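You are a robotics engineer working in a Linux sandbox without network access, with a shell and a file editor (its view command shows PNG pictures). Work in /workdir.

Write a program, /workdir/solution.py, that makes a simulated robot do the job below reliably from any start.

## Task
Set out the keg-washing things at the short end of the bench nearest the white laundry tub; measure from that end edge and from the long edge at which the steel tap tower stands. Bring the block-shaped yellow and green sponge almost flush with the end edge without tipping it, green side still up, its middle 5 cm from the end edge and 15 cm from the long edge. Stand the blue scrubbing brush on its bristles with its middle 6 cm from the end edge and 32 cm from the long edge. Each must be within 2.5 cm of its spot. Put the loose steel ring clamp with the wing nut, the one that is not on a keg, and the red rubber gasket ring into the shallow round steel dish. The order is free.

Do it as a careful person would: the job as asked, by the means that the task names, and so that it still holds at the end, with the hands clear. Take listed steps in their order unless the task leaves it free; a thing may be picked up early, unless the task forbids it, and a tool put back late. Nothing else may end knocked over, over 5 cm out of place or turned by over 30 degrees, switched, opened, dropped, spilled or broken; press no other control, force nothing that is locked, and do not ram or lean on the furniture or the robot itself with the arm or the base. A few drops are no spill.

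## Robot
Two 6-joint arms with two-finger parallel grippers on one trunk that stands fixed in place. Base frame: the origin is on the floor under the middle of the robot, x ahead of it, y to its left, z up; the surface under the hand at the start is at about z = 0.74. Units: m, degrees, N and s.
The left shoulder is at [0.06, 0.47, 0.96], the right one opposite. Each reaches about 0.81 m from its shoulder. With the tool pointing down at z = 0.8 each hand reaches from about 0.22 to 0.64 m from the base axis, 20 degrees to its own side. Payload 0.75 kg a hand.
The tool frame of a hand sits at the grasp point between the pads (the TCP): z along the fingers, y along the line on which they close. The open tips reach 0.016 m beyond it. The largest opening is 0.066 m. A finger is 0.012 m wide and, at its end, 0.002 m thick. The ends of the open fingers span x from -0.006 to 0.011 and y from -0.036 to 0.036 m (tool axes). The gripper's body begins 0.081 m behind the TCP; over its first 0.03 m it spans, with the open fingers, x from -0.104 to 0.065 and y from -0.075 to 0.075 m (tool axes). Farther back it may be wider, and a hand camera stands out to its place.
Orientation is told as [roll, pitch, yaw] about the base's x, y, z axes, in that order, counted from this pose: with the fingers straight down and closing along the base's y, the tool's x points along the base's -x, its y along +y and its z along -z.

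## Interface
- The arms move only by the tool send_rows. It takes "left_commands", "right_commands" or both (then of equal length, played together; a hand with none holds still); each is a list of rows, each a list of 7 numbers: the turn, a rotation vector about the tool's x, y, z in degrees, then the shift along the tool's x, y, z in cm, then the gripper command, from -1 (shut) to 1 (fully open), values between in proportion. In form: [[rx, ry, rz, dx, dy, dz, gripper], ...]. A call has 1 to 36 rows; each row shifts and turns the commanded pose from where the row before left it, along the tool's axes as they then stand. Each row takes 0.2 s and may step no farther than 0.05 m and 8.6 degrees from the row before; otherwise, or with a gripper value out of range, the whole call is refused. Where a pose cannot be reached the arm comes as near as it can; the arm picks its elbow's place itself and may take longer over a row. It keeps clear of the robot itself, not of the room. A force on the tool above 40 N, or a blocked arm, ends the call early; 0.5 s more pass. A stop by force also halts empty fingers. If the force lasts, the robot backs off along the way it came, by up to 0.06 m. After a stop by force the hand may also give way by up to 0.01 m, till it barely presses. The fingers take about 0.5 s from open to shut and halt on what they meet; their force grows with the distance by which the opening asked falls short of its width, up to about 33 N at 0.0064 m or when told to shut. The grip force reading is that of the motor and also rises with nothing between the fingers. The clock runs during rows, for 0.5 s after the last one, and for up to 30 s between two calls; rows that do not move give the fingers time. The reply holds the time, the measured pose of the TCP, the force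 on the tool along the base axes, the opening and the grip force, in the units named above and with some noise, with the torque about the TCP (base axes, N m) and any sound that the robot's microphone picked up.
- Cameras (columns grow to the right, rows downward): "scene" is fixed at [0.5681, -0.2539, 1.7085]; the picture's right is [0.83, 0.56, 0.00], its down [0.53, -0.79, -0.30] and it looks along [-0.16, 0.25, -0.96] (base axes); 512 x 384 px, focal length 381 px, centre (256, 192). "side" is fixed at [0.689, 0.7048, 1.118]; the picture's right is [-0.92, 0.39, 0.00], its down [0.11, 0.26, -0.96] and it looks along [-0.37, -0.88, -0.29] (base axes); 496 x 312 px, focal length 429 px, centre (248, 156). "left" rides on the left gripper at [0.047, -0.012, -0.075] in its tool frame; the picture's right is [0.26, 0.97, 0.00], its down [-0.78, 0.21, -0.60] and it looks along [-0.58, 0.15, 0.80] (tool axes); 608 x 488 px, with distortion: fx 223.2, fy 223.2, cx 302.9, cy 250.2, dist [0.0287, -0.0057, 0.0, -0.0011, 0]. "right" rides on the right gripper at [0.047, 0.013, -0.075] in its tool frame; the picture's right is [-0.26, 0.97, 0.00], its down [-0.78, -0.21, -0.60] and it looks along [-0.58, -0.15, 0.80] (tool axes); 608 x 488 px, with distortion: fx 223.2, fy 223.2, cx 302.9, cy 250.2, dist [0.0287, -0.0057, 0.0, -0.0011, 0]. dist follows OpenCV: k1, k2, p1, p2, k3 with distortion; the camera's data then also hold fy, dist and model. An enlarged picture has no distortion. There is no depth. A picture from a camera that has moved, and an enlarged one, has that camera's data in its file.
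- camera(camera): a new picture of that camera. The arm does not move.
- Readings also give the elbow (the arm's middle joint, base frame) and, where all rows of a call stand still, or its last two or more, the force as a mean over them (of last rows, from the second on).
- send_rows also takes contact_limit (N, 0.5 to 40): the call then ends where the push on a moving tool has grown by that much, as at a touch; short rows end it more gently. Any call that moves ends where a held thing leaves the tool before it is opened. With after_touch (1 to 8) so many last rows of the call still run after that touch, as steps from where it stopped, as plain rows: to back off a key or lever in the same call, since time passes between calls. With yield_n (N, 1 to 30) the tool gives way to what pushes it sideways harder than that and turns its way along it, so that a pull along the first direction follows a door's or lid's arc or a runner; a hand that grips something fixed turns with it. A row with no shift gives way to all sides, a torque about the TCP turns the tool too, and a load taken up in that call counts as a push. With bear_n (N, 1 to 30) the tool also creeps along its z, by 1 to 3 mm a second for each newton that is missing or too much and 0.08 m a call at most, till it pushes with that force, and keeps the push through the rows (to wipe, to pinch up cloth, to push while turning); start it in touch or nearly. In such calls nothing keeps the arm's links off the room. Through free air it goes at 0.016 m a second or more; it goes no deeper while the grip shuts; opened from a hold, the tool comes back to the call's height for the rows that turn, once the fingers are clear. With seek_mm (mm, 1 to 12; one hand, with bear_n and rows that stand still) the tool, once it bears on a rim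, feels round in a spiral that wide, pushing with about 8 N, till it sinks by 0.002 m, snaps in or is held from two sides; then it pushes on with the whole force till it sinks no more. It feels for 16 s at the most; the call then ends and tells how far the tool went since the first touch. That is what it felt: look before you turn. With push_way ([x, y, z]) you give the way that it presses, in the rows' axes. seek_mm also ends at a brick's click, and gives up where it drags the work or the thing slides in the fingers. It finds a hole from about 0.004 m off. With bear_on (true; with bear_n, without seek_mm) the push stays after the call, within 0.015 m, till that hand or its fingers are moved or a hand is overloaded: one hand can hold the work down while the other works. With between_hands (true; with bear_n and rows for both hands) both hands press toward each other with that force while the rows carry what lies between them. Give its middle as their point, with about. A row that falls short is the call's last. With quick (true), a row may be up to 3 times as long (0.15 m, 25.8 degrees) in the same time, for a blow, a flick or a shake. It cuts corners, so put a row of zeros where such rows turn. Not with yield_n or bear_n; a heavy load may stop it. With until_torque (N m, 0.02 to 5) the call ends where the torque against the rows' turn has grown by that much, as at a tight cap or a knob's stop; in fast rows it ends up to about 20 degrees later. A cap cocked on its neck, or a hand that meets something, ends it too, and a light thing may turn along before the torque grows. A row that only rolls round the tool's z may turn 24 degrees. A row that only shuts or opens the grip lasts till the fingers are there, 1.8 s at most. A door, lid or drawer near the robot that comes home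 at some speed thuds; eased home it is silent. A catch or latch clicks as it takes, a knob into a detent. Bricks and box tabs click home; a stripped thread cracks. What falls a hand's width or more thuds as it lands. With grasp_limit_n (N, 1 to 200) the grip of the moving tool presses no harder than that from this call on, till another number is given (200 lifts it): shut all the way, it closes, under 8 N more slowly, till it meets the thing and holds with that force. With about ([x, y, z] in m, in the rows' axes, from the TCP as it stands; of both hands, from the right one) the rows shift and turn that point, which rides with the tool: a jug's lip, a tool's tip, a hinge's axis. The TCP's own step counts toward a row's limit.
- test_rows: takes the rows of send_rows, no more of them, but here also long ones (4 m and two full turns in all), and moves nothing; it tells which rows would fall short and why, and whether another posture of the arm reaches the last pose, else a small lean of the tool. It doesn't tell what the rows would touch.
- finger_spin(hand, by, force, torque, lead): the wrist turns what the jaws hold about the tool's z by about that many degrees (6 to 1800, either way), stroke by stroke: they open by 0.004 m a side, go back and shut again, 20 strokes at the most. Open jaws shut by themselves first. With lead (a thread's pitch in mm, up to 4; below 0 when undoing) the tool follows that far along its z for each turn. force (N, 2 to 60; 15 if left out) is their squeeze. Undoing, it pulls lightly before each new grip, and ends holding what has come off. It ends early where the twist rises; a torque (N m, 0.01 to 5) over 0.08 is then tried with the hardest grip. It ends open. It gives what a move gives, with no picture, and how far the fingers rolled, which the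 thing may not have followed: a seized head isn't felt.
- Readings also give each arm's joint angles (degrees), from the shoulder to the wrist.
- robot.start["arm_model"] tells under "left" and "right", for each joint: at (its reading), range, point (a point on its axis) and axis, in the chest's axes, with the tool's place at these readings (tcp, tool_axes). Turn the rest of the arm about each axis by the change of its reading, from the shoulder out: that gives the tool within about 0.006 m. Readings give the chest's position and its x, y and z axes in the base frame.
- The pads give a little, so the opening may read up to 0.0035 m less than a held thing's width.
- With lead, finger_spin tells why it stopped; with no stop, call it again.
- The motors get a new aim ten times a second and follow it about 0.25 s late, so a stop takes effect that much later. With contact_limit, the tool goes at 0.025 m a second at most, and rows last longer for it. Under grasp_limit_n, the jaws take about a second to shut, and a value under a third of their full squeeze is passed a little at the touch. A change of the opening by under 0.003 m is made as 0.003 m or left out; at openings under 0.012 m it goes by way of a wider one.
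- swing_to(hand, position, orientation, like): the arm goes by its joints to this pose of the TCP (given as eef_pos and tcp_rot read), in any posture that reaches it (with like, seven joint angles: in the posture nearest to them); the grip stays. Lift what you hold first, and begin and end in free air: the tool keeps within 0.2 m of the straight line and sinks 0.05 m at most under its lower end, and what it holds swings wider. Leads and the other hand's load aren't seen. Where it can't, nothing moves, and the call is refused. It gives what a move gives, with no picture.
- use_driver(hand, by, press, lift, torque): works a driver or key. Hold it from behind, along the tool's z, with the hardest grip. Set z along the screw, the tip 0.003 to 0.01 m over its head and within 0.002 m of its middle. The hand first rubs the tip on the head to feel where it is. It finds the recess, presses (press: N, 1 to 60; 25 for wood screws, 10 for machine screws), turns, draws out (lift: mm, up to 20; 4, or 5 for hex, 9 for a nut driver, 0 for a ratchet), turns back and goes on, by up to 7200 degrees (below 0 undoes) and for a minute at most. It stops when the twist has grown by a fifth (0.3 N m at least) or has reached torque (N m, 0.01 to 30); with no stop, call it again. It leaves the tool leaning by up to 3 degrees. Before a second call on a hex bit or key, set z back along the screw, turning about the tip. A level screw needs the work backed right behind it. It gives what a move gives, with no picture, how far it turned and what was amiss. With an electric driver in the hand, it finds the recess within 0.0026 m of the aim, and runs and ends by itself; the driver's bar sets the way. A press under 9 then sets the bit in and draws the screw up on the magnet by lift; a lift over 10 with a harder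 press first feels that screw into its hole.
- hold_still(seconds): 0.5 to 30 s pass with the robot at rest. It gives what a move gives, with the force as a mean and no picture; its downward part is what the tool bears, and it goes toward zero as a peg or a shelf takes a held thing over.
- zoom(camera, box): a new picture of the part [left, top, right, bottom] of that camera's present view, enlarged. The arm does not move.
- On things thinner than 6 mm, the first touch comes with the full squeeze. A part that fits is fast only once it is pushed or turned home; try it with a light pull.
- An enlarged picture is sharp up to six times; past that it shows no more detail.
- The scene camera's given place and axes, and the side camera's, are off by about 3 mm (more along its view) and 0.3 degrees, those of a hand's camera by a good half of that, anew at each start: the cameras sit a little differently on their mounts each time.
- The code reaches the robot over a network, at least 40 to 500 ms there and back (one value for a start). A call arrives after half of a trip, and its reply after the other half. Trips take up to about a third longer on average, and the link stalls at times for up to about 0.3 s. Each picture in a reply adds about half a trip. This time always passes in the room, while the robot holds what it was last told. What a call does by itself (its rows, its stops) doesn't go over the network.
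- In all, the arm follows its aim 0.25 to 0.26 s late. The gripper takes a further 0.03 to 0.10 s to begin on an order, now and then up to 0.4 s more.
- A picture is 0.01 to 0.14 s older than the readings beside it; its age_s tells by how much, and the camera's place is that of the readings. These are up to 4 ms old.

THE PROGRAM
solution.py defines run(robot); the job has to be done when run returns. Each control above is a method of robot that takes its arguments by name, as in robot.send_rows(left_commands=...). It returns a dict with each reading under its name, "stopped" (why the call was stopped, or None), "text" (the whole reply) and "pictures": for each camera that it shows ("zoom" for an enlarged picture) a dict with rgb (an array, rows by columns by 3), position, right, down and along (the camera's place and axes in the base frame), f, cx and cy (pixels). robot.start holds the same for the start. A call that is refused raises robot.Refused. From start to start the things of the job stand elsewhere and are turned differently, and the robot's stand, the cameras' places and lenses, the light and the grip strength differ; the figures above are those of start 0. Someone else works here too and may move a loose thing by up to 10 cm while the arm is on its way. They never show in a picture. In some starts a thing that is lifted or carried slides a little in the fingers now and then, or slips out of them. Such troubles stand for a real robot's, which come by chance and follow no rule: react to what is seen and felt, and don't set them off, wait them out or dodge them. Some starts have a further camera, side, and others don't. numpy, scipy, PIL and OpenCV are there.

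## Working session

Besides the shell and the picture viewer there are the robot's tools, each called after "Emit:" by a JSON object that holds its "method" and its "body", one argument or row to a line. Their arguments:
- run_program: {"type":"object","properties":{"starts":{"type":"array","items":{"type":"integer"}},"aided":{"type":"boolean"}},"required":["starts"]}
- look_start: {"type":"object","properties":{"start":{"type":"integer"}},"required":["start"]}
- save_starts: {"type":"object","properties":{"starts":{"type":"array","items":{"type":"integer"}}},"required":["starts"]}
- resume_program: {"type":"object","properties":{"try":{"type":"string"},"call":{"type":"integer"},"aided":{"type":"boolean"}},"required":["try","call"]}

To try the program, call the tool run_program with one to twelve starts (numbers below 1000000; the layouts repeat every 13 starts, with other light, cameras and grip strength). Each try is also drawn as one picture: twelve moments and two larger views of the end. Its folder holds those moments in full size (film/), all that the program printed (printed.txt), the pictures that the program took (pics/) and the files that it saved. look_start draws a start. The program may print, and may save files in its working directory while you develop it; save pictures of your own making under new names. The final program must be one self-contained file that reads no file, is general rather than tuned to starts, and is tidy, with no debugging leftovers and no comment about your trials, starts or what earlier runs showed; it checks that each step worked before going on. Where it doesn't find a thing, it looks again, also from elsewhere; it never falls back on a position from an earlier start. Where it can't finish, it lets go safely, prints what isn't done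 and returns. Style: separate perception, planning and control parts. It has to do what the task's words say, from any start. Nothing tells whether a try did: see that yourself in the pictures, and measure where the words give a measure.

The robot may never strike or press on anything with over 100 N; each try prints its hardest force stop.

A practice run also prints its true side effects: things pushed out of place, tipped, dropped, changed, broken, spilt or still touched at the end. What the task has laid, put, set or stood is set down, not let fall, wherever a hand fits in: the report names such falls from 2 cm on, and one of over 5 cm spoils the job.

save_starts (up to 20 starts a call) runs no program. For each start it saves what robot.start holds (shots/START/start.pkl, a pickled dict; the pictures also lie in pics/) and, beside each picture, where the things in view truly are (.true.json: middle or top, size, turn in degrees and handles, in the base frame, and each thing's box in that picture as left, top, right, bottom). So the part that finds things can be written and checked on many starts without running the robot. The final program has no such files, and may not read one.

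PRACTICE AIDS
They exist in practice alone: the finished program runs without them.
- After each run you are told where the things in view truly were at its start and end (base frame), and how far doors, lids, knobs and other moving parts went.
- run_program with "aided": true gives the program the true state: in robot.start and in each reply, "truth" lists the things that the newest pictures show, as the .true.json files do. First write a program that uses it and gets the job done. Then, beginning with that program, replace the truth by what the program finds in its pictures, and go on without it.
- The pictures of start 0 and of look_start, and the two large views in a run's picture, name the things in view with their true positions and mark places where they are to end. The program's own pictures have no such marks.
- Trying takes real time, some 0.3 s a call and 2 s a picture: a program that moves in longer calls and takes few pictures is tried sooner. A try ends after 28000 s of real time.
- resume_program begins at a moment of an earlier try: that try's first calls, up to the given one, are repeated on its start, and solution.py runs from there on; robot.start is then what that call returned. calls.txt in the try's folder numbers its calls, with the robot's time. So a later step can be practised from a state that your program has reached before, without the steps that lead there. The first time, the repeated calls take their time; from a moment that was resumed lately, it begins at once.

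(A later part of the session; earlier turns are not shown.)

Emit:
{"method": "run_program", "body": {
  "starts": [10010,20021,30032,40043,50054,60065,70076]
}}

```text
start 10010: the program ran to its end; ended at 246 s after 157 calls; force stops 0; side effects: none; picture: runs/025_start10010/film.png
truly, at the start (base frame, m): sponge middle [0.38, 0.103, 0.756]; bench top [0.55, -0.515, 0.74], turned 90.0 degrees; scrubbing brush middle [0.598, 0.057, 0.782], turned -180.0 degrees; spare clamp middle [0.35, -0.29, 0.749], turned 163.0 degrees; steel parts dish middle [0.626, -0.151, 0.76], turned -105.0 degrees; red spare gasket middle [0.438, -0.214, 0.742], turned 58.0 degrees; small keg clamp jaw middle [0.433, -0.449, 1.057], turned to -0.2 degrees (shut 0.0, open 115.0); small keg clamp wing nut middle [0.481, -0.441, 1.057], turned to 4.7 degrees (shut 0.0, open 2520.0); spare clamp swing bolt middle [0.302, -0.297, 0.75], turned to 0.1 degrees (shut 0.0, open 95.0); small keg gas post middle [0.417, -0.462, 1.081], turned to 0.0 degrees (shut 0.0, open 180.0); spare clamp jaw middle [0.342, -0.327, 0.749], turned to -0.1 degrees (shut 0.0, open 115.0); small keg cap middle [0.43, -0.471, 0.983], turned 90.0 degrees; spare clamp wing nut middle [0.293, -0.327, 0.75], turned to 45.9 degrees (shut 0.0, open 2520.0); small keg clamp swing bolt middle [0.476, -0.471, 1.057], turned to 0.1 degrees (shut 0.0, open 95.0); small keg clamp middle [0.43, -0.486, 1.057], turned -8.0 degrees; small keg middle [0.43, -0.47, 0.898], turned 90.0 degrees
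truly, at the end (base frame, m): sponge middle [0.416, 0.181, 0.756]; bench top [0.55, -0.515, 0.74], turned 90.0 degrees; scrubbing brush middle [0.593, 0.175, 0.782], turned 179.0 degrees; spare clamp middle [0.594, -0.132, 0.754], turned -113.0 degrees; steel parts dish middle [0.622, -0.146, 0.76], turned -106.0 degrees; red spare gasket middle [0.614, -0.156, 0.744], turned 45.0 degrees; small keg gas post middle [0.417, -0.462, 1.081], turned to 0.0 degrees (shut 0.0, open 180.0); small keg clamp jaw middle [0.433, -0.449, 1.057], turned to -0.2 degrees (shut 0.0, open 115.0); small keg cap middle [0.43, -0.471, 0.983], turned 90.0 degrees; small keg clamp middle [0.43, -0.486, 1.057], turned -8.0 degrees; small keg clamp wing nut middle [0.481, -0.441, 1.057], turned to 4.7 degrees (shut 0.0, open 2520.0); small keg clamp swing bolt middle [0.476, -0.471, 1.057], turned to 0.1 degrees (shut 0.0, open 95.0); small keg middle [0.43, -0.47, 0.898], turned 90.0 degrees
truly, parts that move: small keg clamp jaw turns from 0 (shut) to 115 (open) degrees: -0.2 at the start, -0.2 to -0.2 on the way, -0.2 at the end; small keg clamp wing nut turns from 0 (shut) to 2520 (open) degrees: 4.7 at the start, 4.7 to 4.7 on the way, 4.7 at the end; spare clamp swing bolt turns from 0 (shut) to 95 (open) degrees: 0.1 at the start, -0 to 0.1 on the way, -0 at the end; small keg gas post turns from 0 (shut) to 180 (open) degrees: 0 at the start, 0 to 0 on the way, 0 at the end; spare clamp jaw turns from 0 (shut) to 115 (open) degrees: -0.1 at the start, -0.1 to -0 on the way, -0 at the end; spare clamp wing nut turns from 0 (shut) to 2520 (open) degrees: 45.9 at the start, 45.9 to 47.1 on the way, 47.1 at the end; small keg clamp swing bolt turns from 0 (shut) to 95 (open) degrees: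 0.1 at the start, 0.1 to 0.1 on the way, 0.1 at the end; dial turns from 0 (shut) to 355 (open) degrees: 0 at the start, 0 to 0 on the way, 0 at the end
all done

start 20021: the program ran to its end; ended at 337 s after 180 calls; force stops 0; side effects: none; picture: runs/025_start20021/film.png
truly, at the start (base frame, m): sponge middle [0.397, 0.13, 0.756]; scrubbing brush middle [0.59, 0.116, 0.782], turned -180.0 degrees; spare clamp middle [0.319, -0.114, 0.749], turned 171.0 degrees; steel parts dish middle [0.596, -0.095, 0.76], turned 10.0 degrees; red spare gasket middle [0.426, -0.132, 0.742], turned 159.0 degrees; spare clamp swing bolt middle [0.273, -0.129, 0.749], turned to 0.1 degrees (shut 0.0, open 95.0); spare clamp jaw middle [0.317, -0.152, 0.749], turned to -0.1 degrees (shut 0.0, open 115.0); spare clamp wing nut middle [0.268, -0.159, 0.749], turned to 46.0 degrees (shut 0.0, open 2520.0); small keg clamp jaw middle [0.433, -0.399, 1.057], turned to -0.2 degrees (shut 0.0, open 115.0); small keg gas post middle [0.417, -0.412, 1.081], turned to 0.0 degrees (shut 0.0, open 180.0); small keg clamp wing nut middle [0.481, -0.391, 1.057], turned to 4.7 degrees (shut 0.0, open 2520.0); small keg cap middle [0.43, -0.421, 0.983], turned 90.0 degrees; small keg clamp middle [0.43, -0.436, 1.057], turned -8.0 degrees; small keg middle [0.43, -0.42, 0.898], turned 90.0 degrees; small keg beer post middle [0.455, -0.448, 1.194], turned to 0.0 degrees (shut 0.0, open 180.0)
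truly, at the end (base frame, m): sponge middle [0.418, 0.235, 0.756]; scrubbing brush middle [0.597, 0.22, 0.782], turned 179.0 degrees; spare clamp middle [0.611, -0.113, 0.753], turned 47.0 degrees; steel parts dish middle [0.595, -0.091, 0.76], turned 9.0 degrees; red spare gasket middle [0.571, -0.086, 0.745], turned -156.0 degrees; small keg gas post middle [0.417, -0.412, 1.081], turned to 0.0 degrees (shut 0.0, open 180.0); small keg clamp jaw middle [0.433, -0.399, 1.057], turned to -0.2 degrees (shut 0.0, open 115.0); small keg cap middle [0.43, -0.421, 0.983], turned 90.0 degrees; small keg clamp middle [0.43, -0.436, 1.057], turned -8.0 degrees; small keg clamp wing nut middle [0.481, -0.391, 1.057], turned to 4.7 degrees (shut 0.0, open 2520.0); small keg middle [0.43, -0.42, 0.898], turned 90.0 degrees; small keg beer post middle [0.455, -0.448, 1.194], turned to 0.0 degrees (shut 0.0, open 180.0)
truly, parts that move: spare clamp swing bolt turns from 0 (shut) to 95 (open) degrees: 0.1 at the start, -0 to 0.1 on the way, -0 at the end; spare clamp jaw turns from 0 (shut) to 115 (open) degrees: -0.1 at the start, -0.1 to -0 on the way, -0 at the end; spare clamp wing nut turns from 0 (shut) to 2520 (open) degrees: 46 at the start, 46 to 47.6 on the way, 47.6 at the end; small keg clamp jaw turns from 0 (shut) to 115 (open) degrees: -0.2 at the start, -0.2 to -0.2 on the way, -0.2 at the end; small keg gas post turns from 0 (shut) to 180 (open) degrees: 0 at the start, 0 to 0 on the way, 0 at the end; small keg clamp wing nut turns from 0 (shut) to 2520 (open) degrees: 4.7 at the start, 4.7 to 4.7 on the way, 4.7 at the end; small keg beer post turns from 0 (shut) to 180 (open) degrees: 0 at the start, 0 to 0 on the way, 0 at the end; dial turns from 0 (shut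) to 355 (open) degrees: 0 at the start, 0 to 0 on the way, 0 at the end
gasket: the right hand lost what it held
all done

start 30032: the program ran to its end; ended at 232 s after 144 calls; force stops 0; side effects: red gasket was dropped, not set down; red spare gasket was let fall 6 cm into its place; picture: runs/025_start30032/film.png
truly, at the start (base frame, m): sponge middle [0.42, 0.146, 0.756]; bench top [0.55, -0.465, 0.74], turned 90.0 degrees; scrubbing brush middle [0.573, 0.105, 0.782], turned -180.0 degrees; spare clamp middle [0.35, -0.146, 0.749], turned -164.0 degrees; steel parts dish middle [0.585, -0.073, 0.76], turned -174.0 degrees; red spare gasket middle [0.334, -0.011, 0.742], turned 57.0 degrees; spare clamp jaw middle [0.363, -0.181, 0.749], turned to -0.1 degrees (shut 0.0, open 115.0); spare clamp swing bolt middle [0.314, -0.178, 0.75], turned to 0.1 degrees (shut 0.0, open 95.0); spare clamp wing nut middle [0.322, -0.208, 0.75], turned to 45.8 degrees (shut 0.0, open 2520.0); small keg clamp jaw middle [0.433, -0.399, 1.057], turned to -0.2 degrees (shut 0.0, open 115.0); small keg clamp wing nut middle [0.481, -0.391, 1.057], turned to 4.7 degrees (shut 0.0, open 2520.0); small keg gas post middle [0.416, -0.412, 1.081], turned to 0.0 degrees (shut 0.0, open 180.0); small keg cap middle [0.43, -0.421, 0.983], turned 90.0 degrees; small keg middle [0.43, -0.42, 0.898], turned 90.0 degrees; small keg clamp middle [0.43, -0.437, 1.057], turned -8.0 degrees
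truly, at the end (base frame, m): sponge middle [0.418, 0.233, 0.756]; bench top [0.55, -0.465, 0.74], turned 90.0 degrees; scrubbing brush middle [0.595, 0.223, 0.782], turned -180.0 degrees; spare clamp middle [0.555, -0.066, 0.753], turned -100.0 degrees; steel parts dish middle [0.584, -0.075, 0.76], turned -174.0 degrees; red spare gasket middle [0.586, -0.103, 0.745], turned 136.0 degrees; small keg gas post middle [0.416, -0.412, 1.081], turned to 0.0 degrees (shut 0.0, open 180.0); small keg clamp jaw middle [0.433, -0.399, 1.057], turned to -0.2 degrees (shut 0.0, open 115.0); small keg cap middle [0.43, -0.421, 0.983], turned 90.0 degrees; small keg clamp middle [0.43, -0.437, 1.057], turned -8.0 degrees; small keg clamp wing nut middle [0.481, -0.391, 1.057], turned to 4.7 degrees (shut 0.0, open 2520.0); small keg middle [0.43, -0.42, 0.898], turned 90.0 degrees
truly, parts that move: spare clamp jaw turns from 0 (shut) to 115 (open) degrees: -0.1 at the start, -0.1 to -0 on the way, -0 at the end; spare clamp swing bolt turns from 0 (shut) to 95 (open) degrees: 0.1 at the start, -0 to 0.1 on the way, -0 at the end; spare clamp wing nut turns from 0 (shut) to 2520 (open) degrees: 45.8 at the start, 45.8 to 46.8 on the way, 46.8 at the end; small keg clamp jaw turns from 0 (shut) to 115 (open) degrees: -0.2 at the start, -0.2 to -0.2 on the way, -0.2 at the end; small keg clamp wing nut turns from 0 (shut) to 2520 (open) degrees: 4.7 at the start, 4.7 to 4.7 on the way, 4.7 at the end; small keg gas post turns from 0 (shut) to 180 (open) degrees: 0 at the start, 0 to 0 on the way, 0 at the end; spare clamp washer slides from 0 (shut) to 10 (open) mm: 0.2 at the start, 0.2 to 0.2 on the way, 0.2 at the end; dial turns from 0 (shut) to 355 (open) degrees: 0 at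 the start, 0 to 0 on the way, 0 at the end
gasket: the right hand lost what it held
all done

start 40043: the program ran to its end; ended at 295 s after 178 calls; force stops 0; side effects: none; picture: runs/025_start40043/film.png
truly, at the start (base frame, m): sponge middle [0.327, 0.14, 0.756]; bench top [0.55, -0.515, 0.74], turned 90.0 degrees; scrubbing brush middle [0.541, 0.093, 0.782], turned -180.0 degrees; spare clamp middle [0.328, -0.162, 0.749], turned -135.0 degrees; steel parts dish middle [0.521, -0.248, 0.76], turned -1.0 degrees; red spare gasket middle [0.326, -0.097, 0.742], turned -47.0 degrees; spare clamp jaw middle [0.357, -0.187, 0.749], turned to -0.1 degrees (shut 0.0, open 115.0); spare clamp swing bolt middle [0.313, -0.208, 0.75], turned to 0.1 degrees (shut 0.0, open 95.0); spare clamp wing nut middle [0.335, -0.23, 0.75], turned to 45.7 degrees (shut 0.0, open 2520.0); small keg clamp jaw middle [0.433, -0.449, 1.057], turned to -0.2 degrees (shut 0.0, open 115.0); small keg clamp wing nut middle [0.481, -0.441, 1.057], turned to 4.8 degrees (shut 0.0, open 2520.0); small keg gas post middle [0.416, -0.462, 1.081], turned to 0.0 degrees (shut 0.0, open 180.0); small keg cap middle [0.43, -0.471, 0.983], turned 90.0 degrees; small keg clamp middle [0.43, -0.487, 1.057], turned -8.0 degrees; small keg middle [0.43, -0.47, 0.898], turned 90.0 degrees
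truly, at the end (base frame, m): sponge middle [0.416, 0.185, 0.756]; bench top [0.55, -0.515, 0.74], turned 90.0 degrees; scrubbing brush middle [0.595, 0.173, 0.782], turned 180.0 degrees; spare clamp middle [0.494, -0.247, 0.755], turned -94.0 degrees; steel parts dish middle [0.523, -0.252, 0.76], turned 0.0 degrees; red spare gasket middle [0.521, -0.254, 0.744], turned -50.0 degrees; small keg gas post middle [0.416, -0.462, 1.081], turned to 0.0 degrees (shut 0.0, open 180.0); small keg clamp jaw middle [0.433, -0.449, 1.057], turned to -0.2 degrees (shut 0.0, open 115.0); small keg cap middle [0.43, -0.471, 0.983], turned 90.0 degrees; small keg clamp middle [0.43, -0.487, 1.057], turned -8.0 degrees; small keg clamp wing nut middle [0.481, -0.441, 1.057], turned to 4.8 degrees (shut 0.0, open 2520.0); small keg middle [0.43, -0.47, 0.898], turned 90.0 degrees
truly, parts that move: spare clamp jaw turns from 0 (shut) to 115 (open) degrees: -0.1 at the start, -0.1 to -0 on the way, -0 at the end; spare clamp swing bolt turns from 0 (shut) to 95 (open) degrees: 0.1 at the start, -0 to 0.1 on the way, -0 at the end; spare clamp wing nut turns from 0 (shut) to 2520 (open) degrees: 45.7 at the start, 45.7 to 46.7 on the way, 46.7 at the end; small keg clamp jaw turns from 0 (shut) to 115 (open) degrees: -0.2 at the start, -0.2 to -0.2 on the way, -0.2 at the end; small keg clamp wing nut turns from 0 (shut) to 2520 (open) degrees: 4.8 at the start, 4.8 to 4.8 on the way, 4.8 at the end; small keg gas post turns from 0 (shut) to 180 (open) degrees: 0 at the start, 0 to 0 on the way, 0 at the end; spare clamp washer slides from 0 (shut) to 10 (open) mm: 0.2 at the start, 0.2 to 0.2 on the way, 0.2 at the end; kitchen scale tare button slides from 0 (shut) to 2 (open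) mm: -0 at the start, -0 to -0 on the way, -0 at the end
all done

start 50054: the program ran to its end; ended at 306 s after 183 calls; force stops 0; side effects: none; picture: runs/025_start50054/film.png
truly, at the start (base frame, m): sponge middle [0.362, 0.158, 0.756]; bench top [0.55, -0.465, 0.74], turned 90.0 degrees; scrubbing brush middle [0.59, 0.073, 0.782], turned -180.0 degrees; spare clamp middle [0.356, -0.257, 0.749], turned 8.0 degrees; steel parts dish middle [0.614, -0.17, 0.76], turned 167.0 degrees; red spare gasket middle [0.36, -0.052, 0.742], turned -127.0 degrees; small keg clamp jaw middle [0.433, -0.399, 1.057], turned to -0.2 degrees (shut 0.0, open 115.0); spare clamp jaw middle [0.348, -0.22, 0.749], turned to -0.1 degrees (shut 0.0, open 115.0); small keg gas post middle [0.416, -0.412, 1.081], turned to 0.0 degrees (shut 0.0, open 180.0); spare clamp wing nut middle [0.392, -0.2, 0.75], turned to 46.0 degrees (shut 0.0, open 2520.0); small keg clamp wing nut middle [0.481, -0.391, 1.057], turned to 4.7 degrees (shut 0.0, open 2520.0); spare clamp swing bolt middle [0.396, -0.23, 0.75], turned to 0.1 degrees (shut 0.0, open 95.0); small keg cap middle [0.43, -0.421, 0.983], turned 90.0 degrees; small keg clamp middle [0.43, -0.437, 1.057], turned -8.0 degrees; small keg clamp swing bolt middle [0.476, -0.422, 1.057], turned to 0.1 degrees (shut 0.0, open 95.0); small keg middle [0.43, -0.42, 0.898], turned 90.0 degrees
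truly, at the end (base frame, m): sponge middle [0.424, 0.23, 0.756]; bench top [0.55, -0.465, 0.74], turned 90.0 degrees; scrubbing brush middle [0.6, 0.223, 0.782], turned 180.0 degrees; spare clamp middle [0.356, -0.257, 0.749], turned 8.0 degrees; steel parts dish middle [0.604, -0.168, 0.76], turned 168.0 degrees; red spare gasket middle [0.577, -0.159, 0.744], turned -152.0 degrees; spare clamp jaw middle [0.348, -0.22, 0.749], turned to -0.1 degrees (shut 0.0, open 115.0); small keg gas post middle [0.416, -0.412, 1.081], turned to 0.0 degrees (shut 0.0, open 180.0); small keg clamp jaw middle [0.433, -0.399, 1.057], turned to -0.2 degrees (shut 0.0, open 115.0); spare clamp wing nut middle [0.392, -0.2, 0.75], turned to 46.0 degrees (shut 0.0, open 2520.0); small keg cap middle [0.43, -0.421, 0.983], turned 90.0 degrees; small keg clamp middle [0.43, -0.437, 1.057], turned -8.0 degrees; spare clamp swing bolt middle [0.396, -0.23, 0.75], turned to 0.1 degrees (shut 0.0, open 95.0); small keg clamp wing nut middle [0.481, -0.391, 1.057], turned to 4.7 degrees (shut 0.0, open 2520.0); small keg clamp swing bolt middle [0.476, -0.422, 1.057], turned to 0.1 degrees (shut 0.0, open 95.0); small keg middle [0.43, -0.42, 0.898], turned 90.0 degrees
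truly, parts that move: small keg clamp jaw turns from 0 (shut) to 115 (open) degrees: -0.2 at the start, -0.2 to -0.2 on the way, -0.2 at the end; spare clamp jaw turns from 0 (shut) to 115 (open) degrees: -0.1 at the start, -0.1 to -0.1 on the way, -0.1 at the end; small keg gas post turns from 0 (shut) to 180 (open) degrees: 0 at the start, 0 to 0 on the way, 0 at the end; spare clamp wing nut turns from 0 (shut) to 2520 (open) degrees: 46 at the start, 46 to 46 on the way, 46 at the end; small keg clamp wing nut turns from 0 (shut) to 2520 (open) degrees: 4.7 at the start, 4.7 to 4.7 on the way, 4.7 at the end; spare clamp swing bolt turns from 0 (shut) to 95 (open) degrees: 0.1 at the start, 0.1 to 0.1 on the way, 0.1 at the end; small keg clamp swing bolt turns from 0 (shut) to 95 (open) degrees: 0.1 at the start, 0.1 to 0.1 on the way, 0.1 at the end; spare clamp washer slides from 0 (shut) to 10 (open) mm: 0.2 at the start, 0.2 to 0.2 on the way, 0.2 at the end
clamp: the clamp is not where it was
clamp: the clamp is not where it was
clamp: the clamp is not where it was
clamp: the clamp is not where it was
clamp: the clamp is not where it was
clamp: the clamp is not where it was
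not done: clamp

start 60065: the program ran to its end; ended at 260 s after 157 calls; force stops 0; side effects: none; picture: runs/025_start60065/film.png
truly, at the start (base frame, m): sponge middle [0.467, 0.125, 0.756]; bench top [0.55, -0.465, 0.74], turned 90.0 degrees; scrubbing brush middle [0.642, 0.112, 0.782], turned -180.0 degrees; spare clamp middle [0.388, -0.093, 0.749], turned 166.0 degrees; steel parts dish middle [0.6, -0.067, 0.76], turned -145.0 degrees; red spare gasket middle [0.301, 0.043, 0.742], turned -118.0 degrees; spare clamp swing bolt middle [0.341, -0.103, 0.75], turned to 0.1 degrees (shut 0.0, open 95.0); spare clamp wing nut middle [0.333, -0.133, 0.75], turned to 45.7 degrees (shut 0.0, open 2520.0); spare clamp jaw middle [0.382, -0.13, 0.749], turned to -0.1 degrees (shut 0.0, open 115.0); small keg clamp jaw middle [0.433, -0.399, 1.057], turned to -0.2 degrees (shut 0.0, open 115.0); small keg gas post middle [0.417, -0.412, 1.081], turned to 0.0 degrees (shut 0.0, open 180.0); small keg clamp wing nut middle [0.481, -0.391, 1.057], turned to 4.7 degrees (shut 0.0, open 2520.0); small keg cap middle [0.43, -0.421, 0.983], turned 90.0 degrees; small keg clamp middle [0.43, -0.436, 1.057], turned -8.0 degrees; small keg clamp swing bolt middle [0.476, -0.421, 1.057], turned to 0.1 degrees (shut 0.0, open 95.0); small keg middle [0.43, -0.42, 0.898], turned 90.0 degrees
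truly, at the end (base frame, m): sponge middle [0.425, 0.231, 0.756]; bench top [0.55, -0.465, 0.74], turned 90.0 degrees; scrubbing brush middle [0.6, 0.223, 0.782], turned -180.0 degrees; spare clamp middle [0.615, -0.085, 0.753], turned 55.0 degrees; steel parts dish middle [0.594, -0.065, 0.76], turned -146.0 degrees; red spare gasket middle [0.57, -0.062, 0.744], turned -82.0 degrees; small keg gas post middle [0.417, -0.412, 1.081], turned to 0.0 degrees (shut 0.0, open 180.0); small keg clamp jaw middle [0.433, -0.399, 1.057], turned to -0.2 degrees (shut 0.0, open 115.0); small keg cap middle [0.43, -0.421, 0.983], turned 90.0 degrees; small keg clamp middle [0.43, -0.436, 1.057], turned -8.0 degrees; small keg clamp wing nut middle [0.481, -0.391, 1.057], turned to 4.7 degrees (shut 0.0, open 2520.0); small keg clamp swing bolt middle [0.476, -0.421, 1.057], turned to 0.1 degrees (shut 0.0, open 95.0); small keg middle [0.43, -0.42, 0.898], turned 90.0 degrees; small keg beer post middle [0.455, -0.448, 1.194], turned to 0.0 degrees (shut 0.0, open 180.0)
truly, parts that move: spare clamp swing bolt turns from 0 (shut) to 95 (open) degrees: 0.1 at the start, -0 to 0.1 on the way, -0 at the end; spare clamp wing nut turns from 0 (shut) to 2520 (open) degrees: 45.7 at the start, 45.7 to 46.8 on the way, 46.8 at the end; spare clamp jaw turns from 0 (shut) to 115 (open) degrees: -0.1 at the start, -0.1 to -0 on the way, -0 at the end; small keg clamp jaw turns from 0 (shut) to 115 (open) degrees: -0.2 at the start, -0.2 to -0.2 on the way, -0.2 at the end; small keg gas post turns from 0 (shut) to 180 (open) degrees: 0 at the start, 0 to 0 on the way, 0 at the end; small keg clamp wing nut turns from 0 (shut) to 2520 (open) degrees: 4.7 at the start, 4.7 to 4.7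 on the way, 4.7 at the end; small keg clamp swing bolt turns from 0 (shut) to 95 (open) degrees: 0.1 at the start, 0.1 to 0.1 on the way, 0.1 at the end; spare clamp washer slides from 0 (shut) to 10 (open) mm: 0.2 at the start, 0.2 to 0.2 on the way, 0.2 at the end
all done

start 70076: the program ran to its end; ended at 292 s after 188 calls; force stops 0; side effects: none; picture: runs/025_start70076/film.png
truly, at the start (base frame, m): sponge middle [0.383, 0.184, 0.756]; bench top [0.55, -0.465, 0.74], turned 90.0 degrees; scrubbing brush middle [0.627, 0.124, 0.782], turned -180.0 degrees; spare clamp middle [0.345, -0.205, 0.749], turned 79.0 degrees; steel parts dish middle [0.572, -0.203, 0.76], turned 173.0 degrees; red spare gasket middle [0.366, -0.051, 0.742], turned 179.0 degrees; small keg clamp jaw middle [0.433, -0.399, 1.057], turned to -0.2 degrees (shut 0.0, open 115.0); small keg gas post middle [0.416, -0.412, 1.081], turned to 0.0 degrees (shut 0.0, open 180.0); spare clamp swing bolt middle [0.333, -0.158, 0.75], turned to 0.1 degrees (shut 0.0, open 95.0); spare clamp wing nut middle [0.303, -0.152, 0.75], turned to 45.7 degrees (shut 0.0, open 2520.0); small keg clamp wing nut middle [0.481, -0.391, 1.057], turned to 4.8 degrees (shut 0.0, open 2520.0); spare clamp jaw middle [0.308, -0.201, 0.749], turned to -0.1 degrees (shut 0.0, open 115.0); small keg cap middle [0.43, -0.421, 0.983], turned 90.0 degrees; small keg clamp middle [0.43, -0.437, 1.057], turned -8.0 degrees; small keg middle [0.43, -0.42, 0.898], turned 90.0 degrees; small keg beer post middle [0.455, -0.448, 1.194], turned to 0.0 degrees (shut 0.0, open 180.0)
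truly, at the end (base frame, m): sponge middle [0.421, 0.231, 0.756]; bench top [0.55, -0.465, 0.74], turned 90.0 degrees; scrubbing brush middle [0.594, 0.223, 0.782], turned 178.0 degrees; spare clamp middle [0.54, -0.211, 0.753], turned -58.0 degrees; steel parts dish middle [0.568, -0.199, 0.76], turned 173.0 degrees; red spare gasket middle [0.563, -0.181, 0.744], turned 161.0 degrees; small keg gas post middle [0.416, -0.412, 1.081], turned to 0.0 degrees (shut 0.0, open 180.0); small keg clamp jaw middle [0.433, -0.399, 1.057], turned to -0.2 degrees (shut 0.0, open 115.0); small keg cap middle [0.43, -0.421, 0.983], turned 90.0 degrees; small keg clamp middle [0.43, -0.437, 1.057], turned -8.0 degrees; small keg clamp wing nut middle [0.481, -0.391, 1.057], turned to 4.8 degrees (shut 0.0, open 2520.0); small keg middle [0.43, -0.42, 0.898], turned 90.0 degrees; small keg beer post middle [0.455, -0.448, 1.194], turned to 0.0 degrees (shut 0.0, open 180.0)
truly, parts that move: small keg clamp jaw turns from 0 (shut) to 115 (open) degrees: -0.2 at the start, -0.2 to -0.2 on the way, -0.2 at the end; small keg gas post turns from 0 (shut) to 180 (open) degrees: 0 at the start, 0 to 0 on the way, 0 at the end; spare clamp swing bolt turns from 0 (shut) to 95 (open) degrees: 0.1 at the start, -0 to 0.1 on the way, -0 at the end; spare clamp wing nut turns from 0 (shut) to 2520 (open) degrees: 45.7 at the start, 45.7 to 46.7 on the way, 46.7 at the end; small keg clamp wing nut turns from 0 (shut) to 2520 (open) degrees: 4.8 at the start, 4.8 to 4.8 on the way, 4.8 at the end; spare clamp jaw turns from 0 (shut) to 115 (open) degrees: -0.1 at the start, -0.1 to -0 on the way, -0 at the end; small keg beer post turns from 0 (shut) to 180 (open) degrees: 0 at the start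, 0 to 0 on the way, 0 at the end; spare clamp washer slides from 0 (shut) to 10 (open) mm: 0.2 at the start, 0.2 to 0.2 on the way, 0.2 at the end
gasket: the gasket is not where it was
all done
```

```bash
cd /workdir; ls; ls runs | tail -20; cat src/0_head.py; cat src/4_job.py
```

```text
dev
pics
runs
shots
solution.py
src
src_v1
start0
020_start137
020_start139
020_start141
020_start38
021_start2001
021_start3003
021_start4005
021_start5007
021_start6009
021_start7011
022_start3003
023_start3003
024_start3003
025_start10010
025_start20021
025_start30032
025_start40043
025_start50054
025_start60065
025_start70076
"""Set out the keg-washing things at the laundry-tub end of the bench.

The robot stands at the long edge that carries the tap tower and has the tub end to its left, so
all measures are taken from the bench corner between these two edges.

Perception finds the corner and the things by fitting their shapes to the pictures. Planning picks
hand poses and ways that are in reach and clear. Control moves the hands and checks every step.
Lengths are in metres and angles in degrees; heights named "z" in a shape count from the bench top.
"""
from contextlib import suppress
from copy import copy
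from dataclasses import dataclass, replace
from heapq import heappop, heappush
from itertools import count, product

import cv2
import numpy as np
from scipy.ndimage import map_coordinates
from scipy.spatial.transform import Rotation

BENCH_Z = 0.74
SPOTS = {"sponge": (0.15, 0.05), "brush": (0.32, 0.06)}  # from the long edge, from the end edge
PLATFORM_FRONT = 0.18   # of the robot's own platform, under its shoulders
UP = np.array([0.0, 0.0, 1.0])
TOOL_DOWN = np.diag([-1.0, 1.0, -1.0])
FULL_OPENING = 0.066
TIP_BEYOND_TCP = 0.016


def turn2(angle):
    c, s = np.cos(np.radians(angle)), np.sin(np.radians(angle))
    return np.array([[c, -s], [s, c]])


def heading(angle):
    return turn2(angle)[:, 0]


def bearing(vector):
    return float(np.degrees(np.arctan2(vector[1], vector[0])))


def wrap(angle, period=360.0):
    return (angle + period / 2) % period - period / 2


def above(xy, z):
    return np.array([xy[0], xy[1], BENCH_Z + z])


def from_rotvec(vector):
    return Rotation.from_rotvec(vector, degrees=True).as_matrix()


def to_rotvec(matrix):
    return Rotation.from_matrix(matrix).as_rotvec(degrees=True)


# --------------------------------------------------------------------------------------------------
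# The job
# --------------------------------------------------------------------------------------------------

MOST_MOVES = {"gasket": 6, "clamp": 6, "brush": 6, "sponge": 12}   # in the order that is tried first
AIMED_TOLERANCE = 0.013
TOLERANCE = 0.02


class Job:
    """Look, do one move, and look again, until a look shows that nothing is left to do."""

    def __init__(self, robot):
        self.robot = robot
        self.bench = Bench()
        self.hands = {side: Hand(robot, side) for side in PARK}
        self.arms = [hand.arm for hand in self.hands.values()]
        self.moves = {name: [] for name in MOST_MOVES}

    def views(self):
        """Pictures of the bench, the cheapest first, as (viewpoint, view, doubt)."""
        for camera, doubt in (("scene", 0.0), ("scene", 0.0), ("side", 0.004)):
            if camera in self.robot.start["pictures"]:
                yield camera, View(self.robot.camera(camera=camera)["pictures"][camera]), doubt
        for side, pose in LOOKOUTS:
            seen = look_out(self.hands[side], np.array(pose, float), self.bench.things)
            if seen:
                view, pivot = seen
                yield pose, view, self.bench.anchor(view, pivot)

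    def survey(self):
        self.bench.forget_loose_things()
        for viewpoint, view, doubt in self.views():
            self.bench.take_in(viewpoint, view, doubt)
            trace("survey", viewpoint, " ".join(f"{n[0]}={(1000*t.xy).round().astype(int)}/{t.yaw:.0f}/{t.match:.2f}" for n, t in self.bench.things.items()), self.bench.in_dish)
            if not self.bench.missing():
                return
        print("not found:", ", ".join(self.bench.missing()))

    def is_done(self, name, tolerance):
        if name in RINGS:
            return name in self.bench.in_dish
        thing, corner = self.bench.things.get(name), self.bench.corner
        return bool(thing and corner) and np.linalg.norm(thing.xy - corner.place(*SPOTS[name])) < tolerance

    def plan(self, name):
        things, corner = self.bench.things, self.bench.corner
        if name not in things or ("dish" not in things if name in RINGS else corner is None):
            return None
        if name == "sponge":
            return plan_sponge(things, self.arms, corner, 6.0) or plan_sponge(things, self.arms, corner, np.inf)
        if name == "brush":
            return plan_brush(things, self.arms, Thing(corner.place(*SPOTS[name]), corner.yaw))
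        return plan_ring(name, things, self.arms, self.moves[name])

    def next_move(self):
        names = [name for name, most in MOST_MOVES.items()
                 if not self.is_done(name, AIMED_TOLERANCE) and len(self.moves[name]) < most]
        return next(filter(None, map(self.plan, names)), None)

    def work(self):
        for hand in self.hands.values():
            withdraw(hand, {})
        self.survey()
        while move := self.next_move():
            trace("MOVE", move.name, move.arm.side, (1000*move.begin[:2]).round(), move.begin[3:].round(), (1000*move.end[:2]).round(), move.end[3:].round(), round(move.cost, 1))
            self.moves[move.name].append(move)
            Handling(self.hands[move.arm.side], move, self.bench).perform()
            self.survey()

    def report(self):
        left = [name for name in MOST_MOVES if not self.is_done(name, TOLERANCE)]
        print(f"not done: {', '.join(left)}" if left else "all done")


def run(robot):
    job = Job(robot)
    try:
        job.work()
    except Setback as setback:
        print(setback)
    job.report()
```

```bash
cd /workdir; cat src/3_control.py
```

```text
# --------------------------------------------------------------------------------------------------
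# Control
# --------------------------------------------------------------------------------------------------

GRIP_WIDTHS = {"gasket": (0.002, 0.016), "clamp": (0.005, 0.02), "brush": (0.014, 0.034)}

USUAL_LAGS = np.array([[-0.2, -0.65, -0.65], [0.2, 1.8, 0.55]])   # of joints 1 to 3: going down, going up
STRETCHED_ELBOW = 132.0   # from this angle on, the joints' friction alone can read as a force stop
LIGHT_PUSH = 12.0         # in N, as it reads with the friction


class Setback(Exception):
    """A step did not go as planned."""


class Stopped(Setback):
    """The robot ended a move early."""


class Hand:
    """One arm under feedback.

    Poses are true ones. The readings miss them by a turn and an offset, which the hand's camera
    measures. Each soft joint lags behind its aim, so the aim leads it the way that it has to go.
    """

    def __init__(self, robot, side):
        self.robot, self.side, self.arm = robot, side, Arm(side, robot.start)
        self.turn, self.offset = np.eye(3), np.zeros(3)
        self.opening, self.held_width, self.lags = FULL_OPENING, None, USUAL_LAGS
        self._read(robot.start)
        self._adopt_reading()

    def _read(self, reply):
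        self.read_at = np.array(reply[f"{self.side}_eef_pos"], float)
        angles = reply[f"{self.side}_tcp_rot"]
        self.read_axes = Rotation.from_euler("xyz", angles, degrees=True).as_matrix() @ TOOL_DOWN
        self.width = float(reply[f"{self.side}_width"])
        self.support = float(reply[f"{self.side}_ft_force"][2])

    def _adopt_reading(self):
        self.aim, self.aim_axes = self.read_at.copy(), self.read_axes.copy()
        self.correct(self.turn, self.offset)

    def correct(self, turn, offset):
        """Take the true pose to be off the readings by this much from now on."""
        self.turn, self.offset = turn, offset
        yaw, roll, pitch = Rotation.from_matrix(self.axes @ TOOL_DOWN).as_euler("ZXY", degrees=True)
        self.pose = np.array([*self.position, facing(self.side, yaw), -pitch, roll])

    @property
    def position(self):
        return self.read_at + self.offset

    @property
    def axes(self):
        return self.turn @ self.read_axes

    def _as_read(self, pose):
        return pose[:3] - self.offset, self.turn.T @ tool_axes(pose)

    def _joint_way(self, pose):
        return self.arm.angles(*self._as_read(pose)) - self.arm.angles(self.read_at, self.read_axes)

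    def _leads(self, joint_way):
        share = np.clip(0.5 + joint_way / 0.3, 0, 1)
        return (1 - share) * self.lags[0] + share * self.lags[1]

    def _row(self, turn=(0, 0, 0), shift=(0, 0, 0)):
        return [float(v) for v in (*turn, *(100 * np.array(shift)), 2 * self.opening / FULL_OPENING - 1)]

    def _rows_to(self, position, axes, leads, stride):
        aim, axes = self.arm.turned(position, axes, leads)
        turn, shift = to_rotvec(self.aim_axes.T @ axes), aim - self.aim
        parts = int(np.ceil(max(np.linalg.norm(shift) / stride, np.linalg.norm(turn) / 6, 1)))
        rows = []
        for _ in range(parts):
            rows.append(self._row(turn / parts, self.aim_axes.T @ shift / parts))
            self.aim_axes = self.aim_axes @ from_rotvec(turn / parts)
        self.aim = aim
        return rows

    def _take_up(self, leads):
        """Rows that bring the aim to this lead and leave the hand where it is."""
        return self._rows_to(self.read_at, self.read_axes, leads, 0.02)

    def _rows_along(self, pose, leads, stride=0.012):
        self.pose = np.array(pose)
        return self._rows_to(*self._as_read(pose), leads, stride)

    def _play(self, rows):
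        """Send rows, and tell why they were stopped, if they were."""
        fell_short = False
        for first in range(0, len(rows), 36):
            reply = self.robot.send_rows(**{f"{self.side}_commands": rows[first:first + 36]})
            self._read(reply)
            if reply["stopped"]:
                self._adopt_reading()
                return reply["stopped"].splitlines()[0]
            fell_short |= "out of reach" in reply["text"]
        if fell_short:
            self._restate_aim(reply)
        return None

    def _restate_aim(self, reply):
        """A row that falls short shifts the robot's aim by an untold amount, so it is set anew."""
        trace("restate", self.side)
        position, orientation, like = (reply[f"{self.side}_{key}"] for key in ("eef_pos", "tcp_rot", "joint angles"))
        self._adopt_reading()
        with suppress(self.robot.Refused):
            self._read(self.robot.swing_to(hand=self.side, position=position, orientation=orientation, like=like))

    def _send(self, rows, rest=1):
        try:
            stop = self._play(rows + [self._row()] * rest)
        except self.robot.Refused as refusal:
            self._adopt_reading()
            raise Setback(f"a move of the {self.side} arm was refused: {refusal}") from refusal
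        if self.held_width and self.width < 0.4 * self.held_width:
            self.held_width = None
            raise Setback(f"the {self.side} hand lost what it held")
        if stop:
            raise Stopped(stop)

    def travel(self, poses):
        """Go through free air in one sweep."""
        rows = []
        for pose in densify([self.pose, *poses], 0.09, 18.0)[1:]:
            rows += self._rows_along(pose, self._leads(self._joint_way(pose) - self._joint_way(self.pose)) / 2, 0.03)
        self._send(rows)

    def step(self, pose):
        """A short, slow move, from which the joints' lags are learnt anew."""
        way = self._joint_way(pose)
        leads = self._leads(way)
        self._send(self._take_up(leads) + self._rows_along(pose, leads))
        lags = self.arm.angles(self.aim, self.aim_axes) - self.arm.angles(self.read_at, self.read_axes)
        learnt = np.where([way < -0.15, way > 0.15], lags, self.lags)
        self.lags = USUAL_LAGS * np.clip(learnt / USUAL_LAGS, 0.3, 2.0)

    def follow(self, poses):
        """Keep closely to a way, piece by piece."""
        for goal in poses:
            for pose in densify([self.pose, goal], 0.035, 25.0)[1:]:
                self._step_past_friction(pose)
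            if np.linalg.norm(self.position - goal[:3]) > 0.005:
                self._step_past_friction(goal)

    def _step_past_friction(self, pose):
        """A stretched arm that is stopped in the air tries once more."""
        try:
            self.step(pose)
        except Stopped:
            if self.arm.angles(self.read_at, self.read_axes)[2] < STRETCHED_ELBOW or pose[2] < BENCH_Z + 0.04:
                raise
            self.step(pose)

    def sink(self, pose, beyond=0.0):
        """Feel the way straight down to a pose, or so far beyond it.

        Tell how high above the pose something bore the hand, or None if nothing did.
        """
        self.follow([raised(pose, self.pose[2] - pose[2])])
        leads = self._leads(self._joint_way(pose))
        self._send(self._take_up(leads) + self._rows_along(raised(self.pose, -0.005), leads), rest=2)
        free_support, stalls = self.support, 0
        while self.position[2] > pose[2] - beyond + 0.0015:
            height = self.position[2]
            stride = np.clip(0.4 * (height - pose[2]), 0.003, 0.008)
            self._send(self._rows_along(raised(self.pose, -stride), leads), rest=2)
            stalls = stalls + 1 if height - self.position[2] < 0.4 * stride else 0
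            if self.support - max(free_support, 4.0) > (3 if stalls else 9) or stalls > 3:
                self._ease(raised(pose, self.position[2] - pose[2]), leads)
                return self.position[2] - pose[2]
            if not stalls:
                free_support = self.support
        self.pose = np.array(pose)
        return None

    def _ease(self, touch, leads):
        """Stay in touch, but take back the aim until the hand pushes only lightly."""
        for lift in (-0.001, 0.0005, 0.002):
            self._send(self._rows_along(raised(touch, lift), leads))
            if self.support < LIGHT_PUSH:
                return

    def grip(self, name):
        self.opening = 0.0
        self._send([], rest=4)
        low, high = GRIP_WIDTHS[name]
        trace("grip", name, self.width)
        if not low <= self.width <= high:
            raise Setback("the fingers did not get a proper hold")
        self.held_width = self.width

    def release(self, opening):
        self.opening, self.held_width = opening, None
        self._send([], rest=4)

    def park(self, way):
        self.correct(np.eye(3), np.zeros(3))
        self.travel(way)

    def view(self):
        view = View(self.robot.camera(camera=self.side)["pictures"][self.side])
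        view.shift(self.read_at, self.turn, self.offset)
        view.hide_fingers(self.position, self.axes, self.width)
        return view

    def sight(self, kind, thing, radius):
        """Look at a thing whose place is known and learn from it where the hand truly is.

        Tell whether the thing was there.
        """
        match, turn, offset = camera_error(self.view(), self.position, kind, thing, radius)
        trace("sight", kind.colour, to_rotvec(turn), offset, match, thing)
        if match < LEAST_MATCH:
            return False
        self.correct(turn @ self.turn, self.offset + offset)
        return True


class Handling:
    """Carries out one planned move, and brings the hand back safely whatever happens."""

    def __init__(self, hand, move, bench):
        self.hand, self.move, self.things, self.kinds = hand, move, bench.things, bench.kinds
        self.passed = []

    def perform(self):
        try:
            self.hand.opening = self.move.opening
            {"sponge": self.push, "brush": self.stand}.get(self.move.name, self.lay_in_dish)()
            self.hand.follow(self.move.leave)
            self.hand.park(self.move.way_out)
        except Setback as setback:
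            print(f"{self.move.name}: {setback}")
            self.put_back()
            withdraw(self.hand, self.things)

    def sight(self, name, radius):
        if not self.hand.sight(self.kinds[name], self.things[name], radius + self.things[name].doubt):
            raise Setback(f"the {name} is not where it was")

    def touch_down(self, pose, highest):
        height = self.hand.sink(pose, beyond=0.025)
        trace("touch", height and round(1000 * height))
        if height is None or height > highest:
            raise Setback("the hand did not touch down at the height that it should")

    def reach_down(self, pose, highest, beyond=0.0):
        height = self.hand.sink(pose, beyond)
        trace("reach", height and round(1000 * height))
        if height is not None and height > highest:
            raise Setback("the hand met something on the way down")

    def approach(self):
        self.hand.travel(self.move.way_in)
        self.sight(self.move.name, 0.04)
        self.hand.follow([self.move.hover])
        self.sight(self.move.name, 0.014)

    def carry(self, route):
        for pose in route:
            self.hand.follow([pose])
            self.passed.append(pose)

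    def check_dish_below(self):
        name, hand, dish = self.move.name, self.hand, self.things["dish"]
        view = hand.view()
        for ball in in_hand(balls_of(name, self.things[name]), self.move.begin):
            view.hide_ball(hand.position + hand.axes @ ball[:3], ball[3] + 0.005)
        score, shown = spot_near(view, self.kinds["dish"], dish, 0.1)
        trace("below", round(score, 2), (1000 * (shown - dish.xy)).round())
        if score < 0.06 or np.linalg.norm(shown - dish.xy) > 0.02:
            raise Setback("the dish is not where it was")

    def lay_in_dish(self):
        """The dish is sighted first, while the hand is empty and the view free."""
        hand, move = self.hand, self.move
        hand.travel(move.to_dish)
        self.sight("dish", 0.04)
        at_dish = hand.turn, hand.offset
        self.approach()
        self.touch_down(move.begin, 0.012)
        hand.grip(move.name)
        self.carry(move.route[:1])
        hand.correct(*at_dish)
        self.carry(move.route[1:])
        self.check_dish_below()
        self.reach_down(move.end, 0.018, beyond=0.003)
        hand.release(max(RING_RELEASE, hand.width + 0.009))

    def stand(self):
        self.approach()
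        self.reach_down(self.move.begin, 0.008)
        self.hand.grip("brush")
        self.carry(self.move.route)
        self.touch_down(self.move.end, 0.02)
        self.hand.release(self.move.opening)

    def push(self):
        self.approach()
        self.reach_down(self.move.begin, 0.008)
        self.hand.follow([*self.move.route, self.move.end])

    def put_back(self):
        """Take what is still held back along its way and set it down where it was."""
        hand = self.hand
        with suppress(Setback):
            if hand.held_width:
                hand.follow(self.passed[::-1])
        with suppress(Setback):
            if hand.held_width:
                hand.sink(raised(hand.pose, self.move.begin[2] - hand.pose[2]), beyond=0.025)
        with suppress(Setback):
            if hand.opening == 0 and hand.width > 0.002:
                hand.release(min(hand.width + 0.016, FULL_OPENING))


def withdraw(hand, things):
    """Lift an empty hand clear and take it back to its parking place."""
    home = PARK[hand.side]
    for _ in range(4):
        with suppress(Setback):
            clear = raised(hand.pose, max(BENCH_Z + 0.12 - hand.pose[2], 0.0))
            hand.follow([clear])
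            way = hand.arm.free_way(clear, home, hand.opening, obstacles(things))
            hand.park(way or [raised(clear, 0.1), home])
            return
    raise Setback(f"the {hand.side} arm cannot get back to its parking place")


def look_out(hand, pose, things):
    """Take an empty hand to a pose and back. Give its view from there, and where the TCP was."""
    hand.opening = FULL_OPENING
    way = hand.arm.free_way(PARK[hand.side], pose, hand.opening, obstacles(things))
    if way is None:
        return None
    try:
        hand.travel(way)
        return hand.view(), hand.position
    except Setback as setback:
        print(f"looking: {setback}")
        return None
    finally:
        withdraw(hand, things)
```

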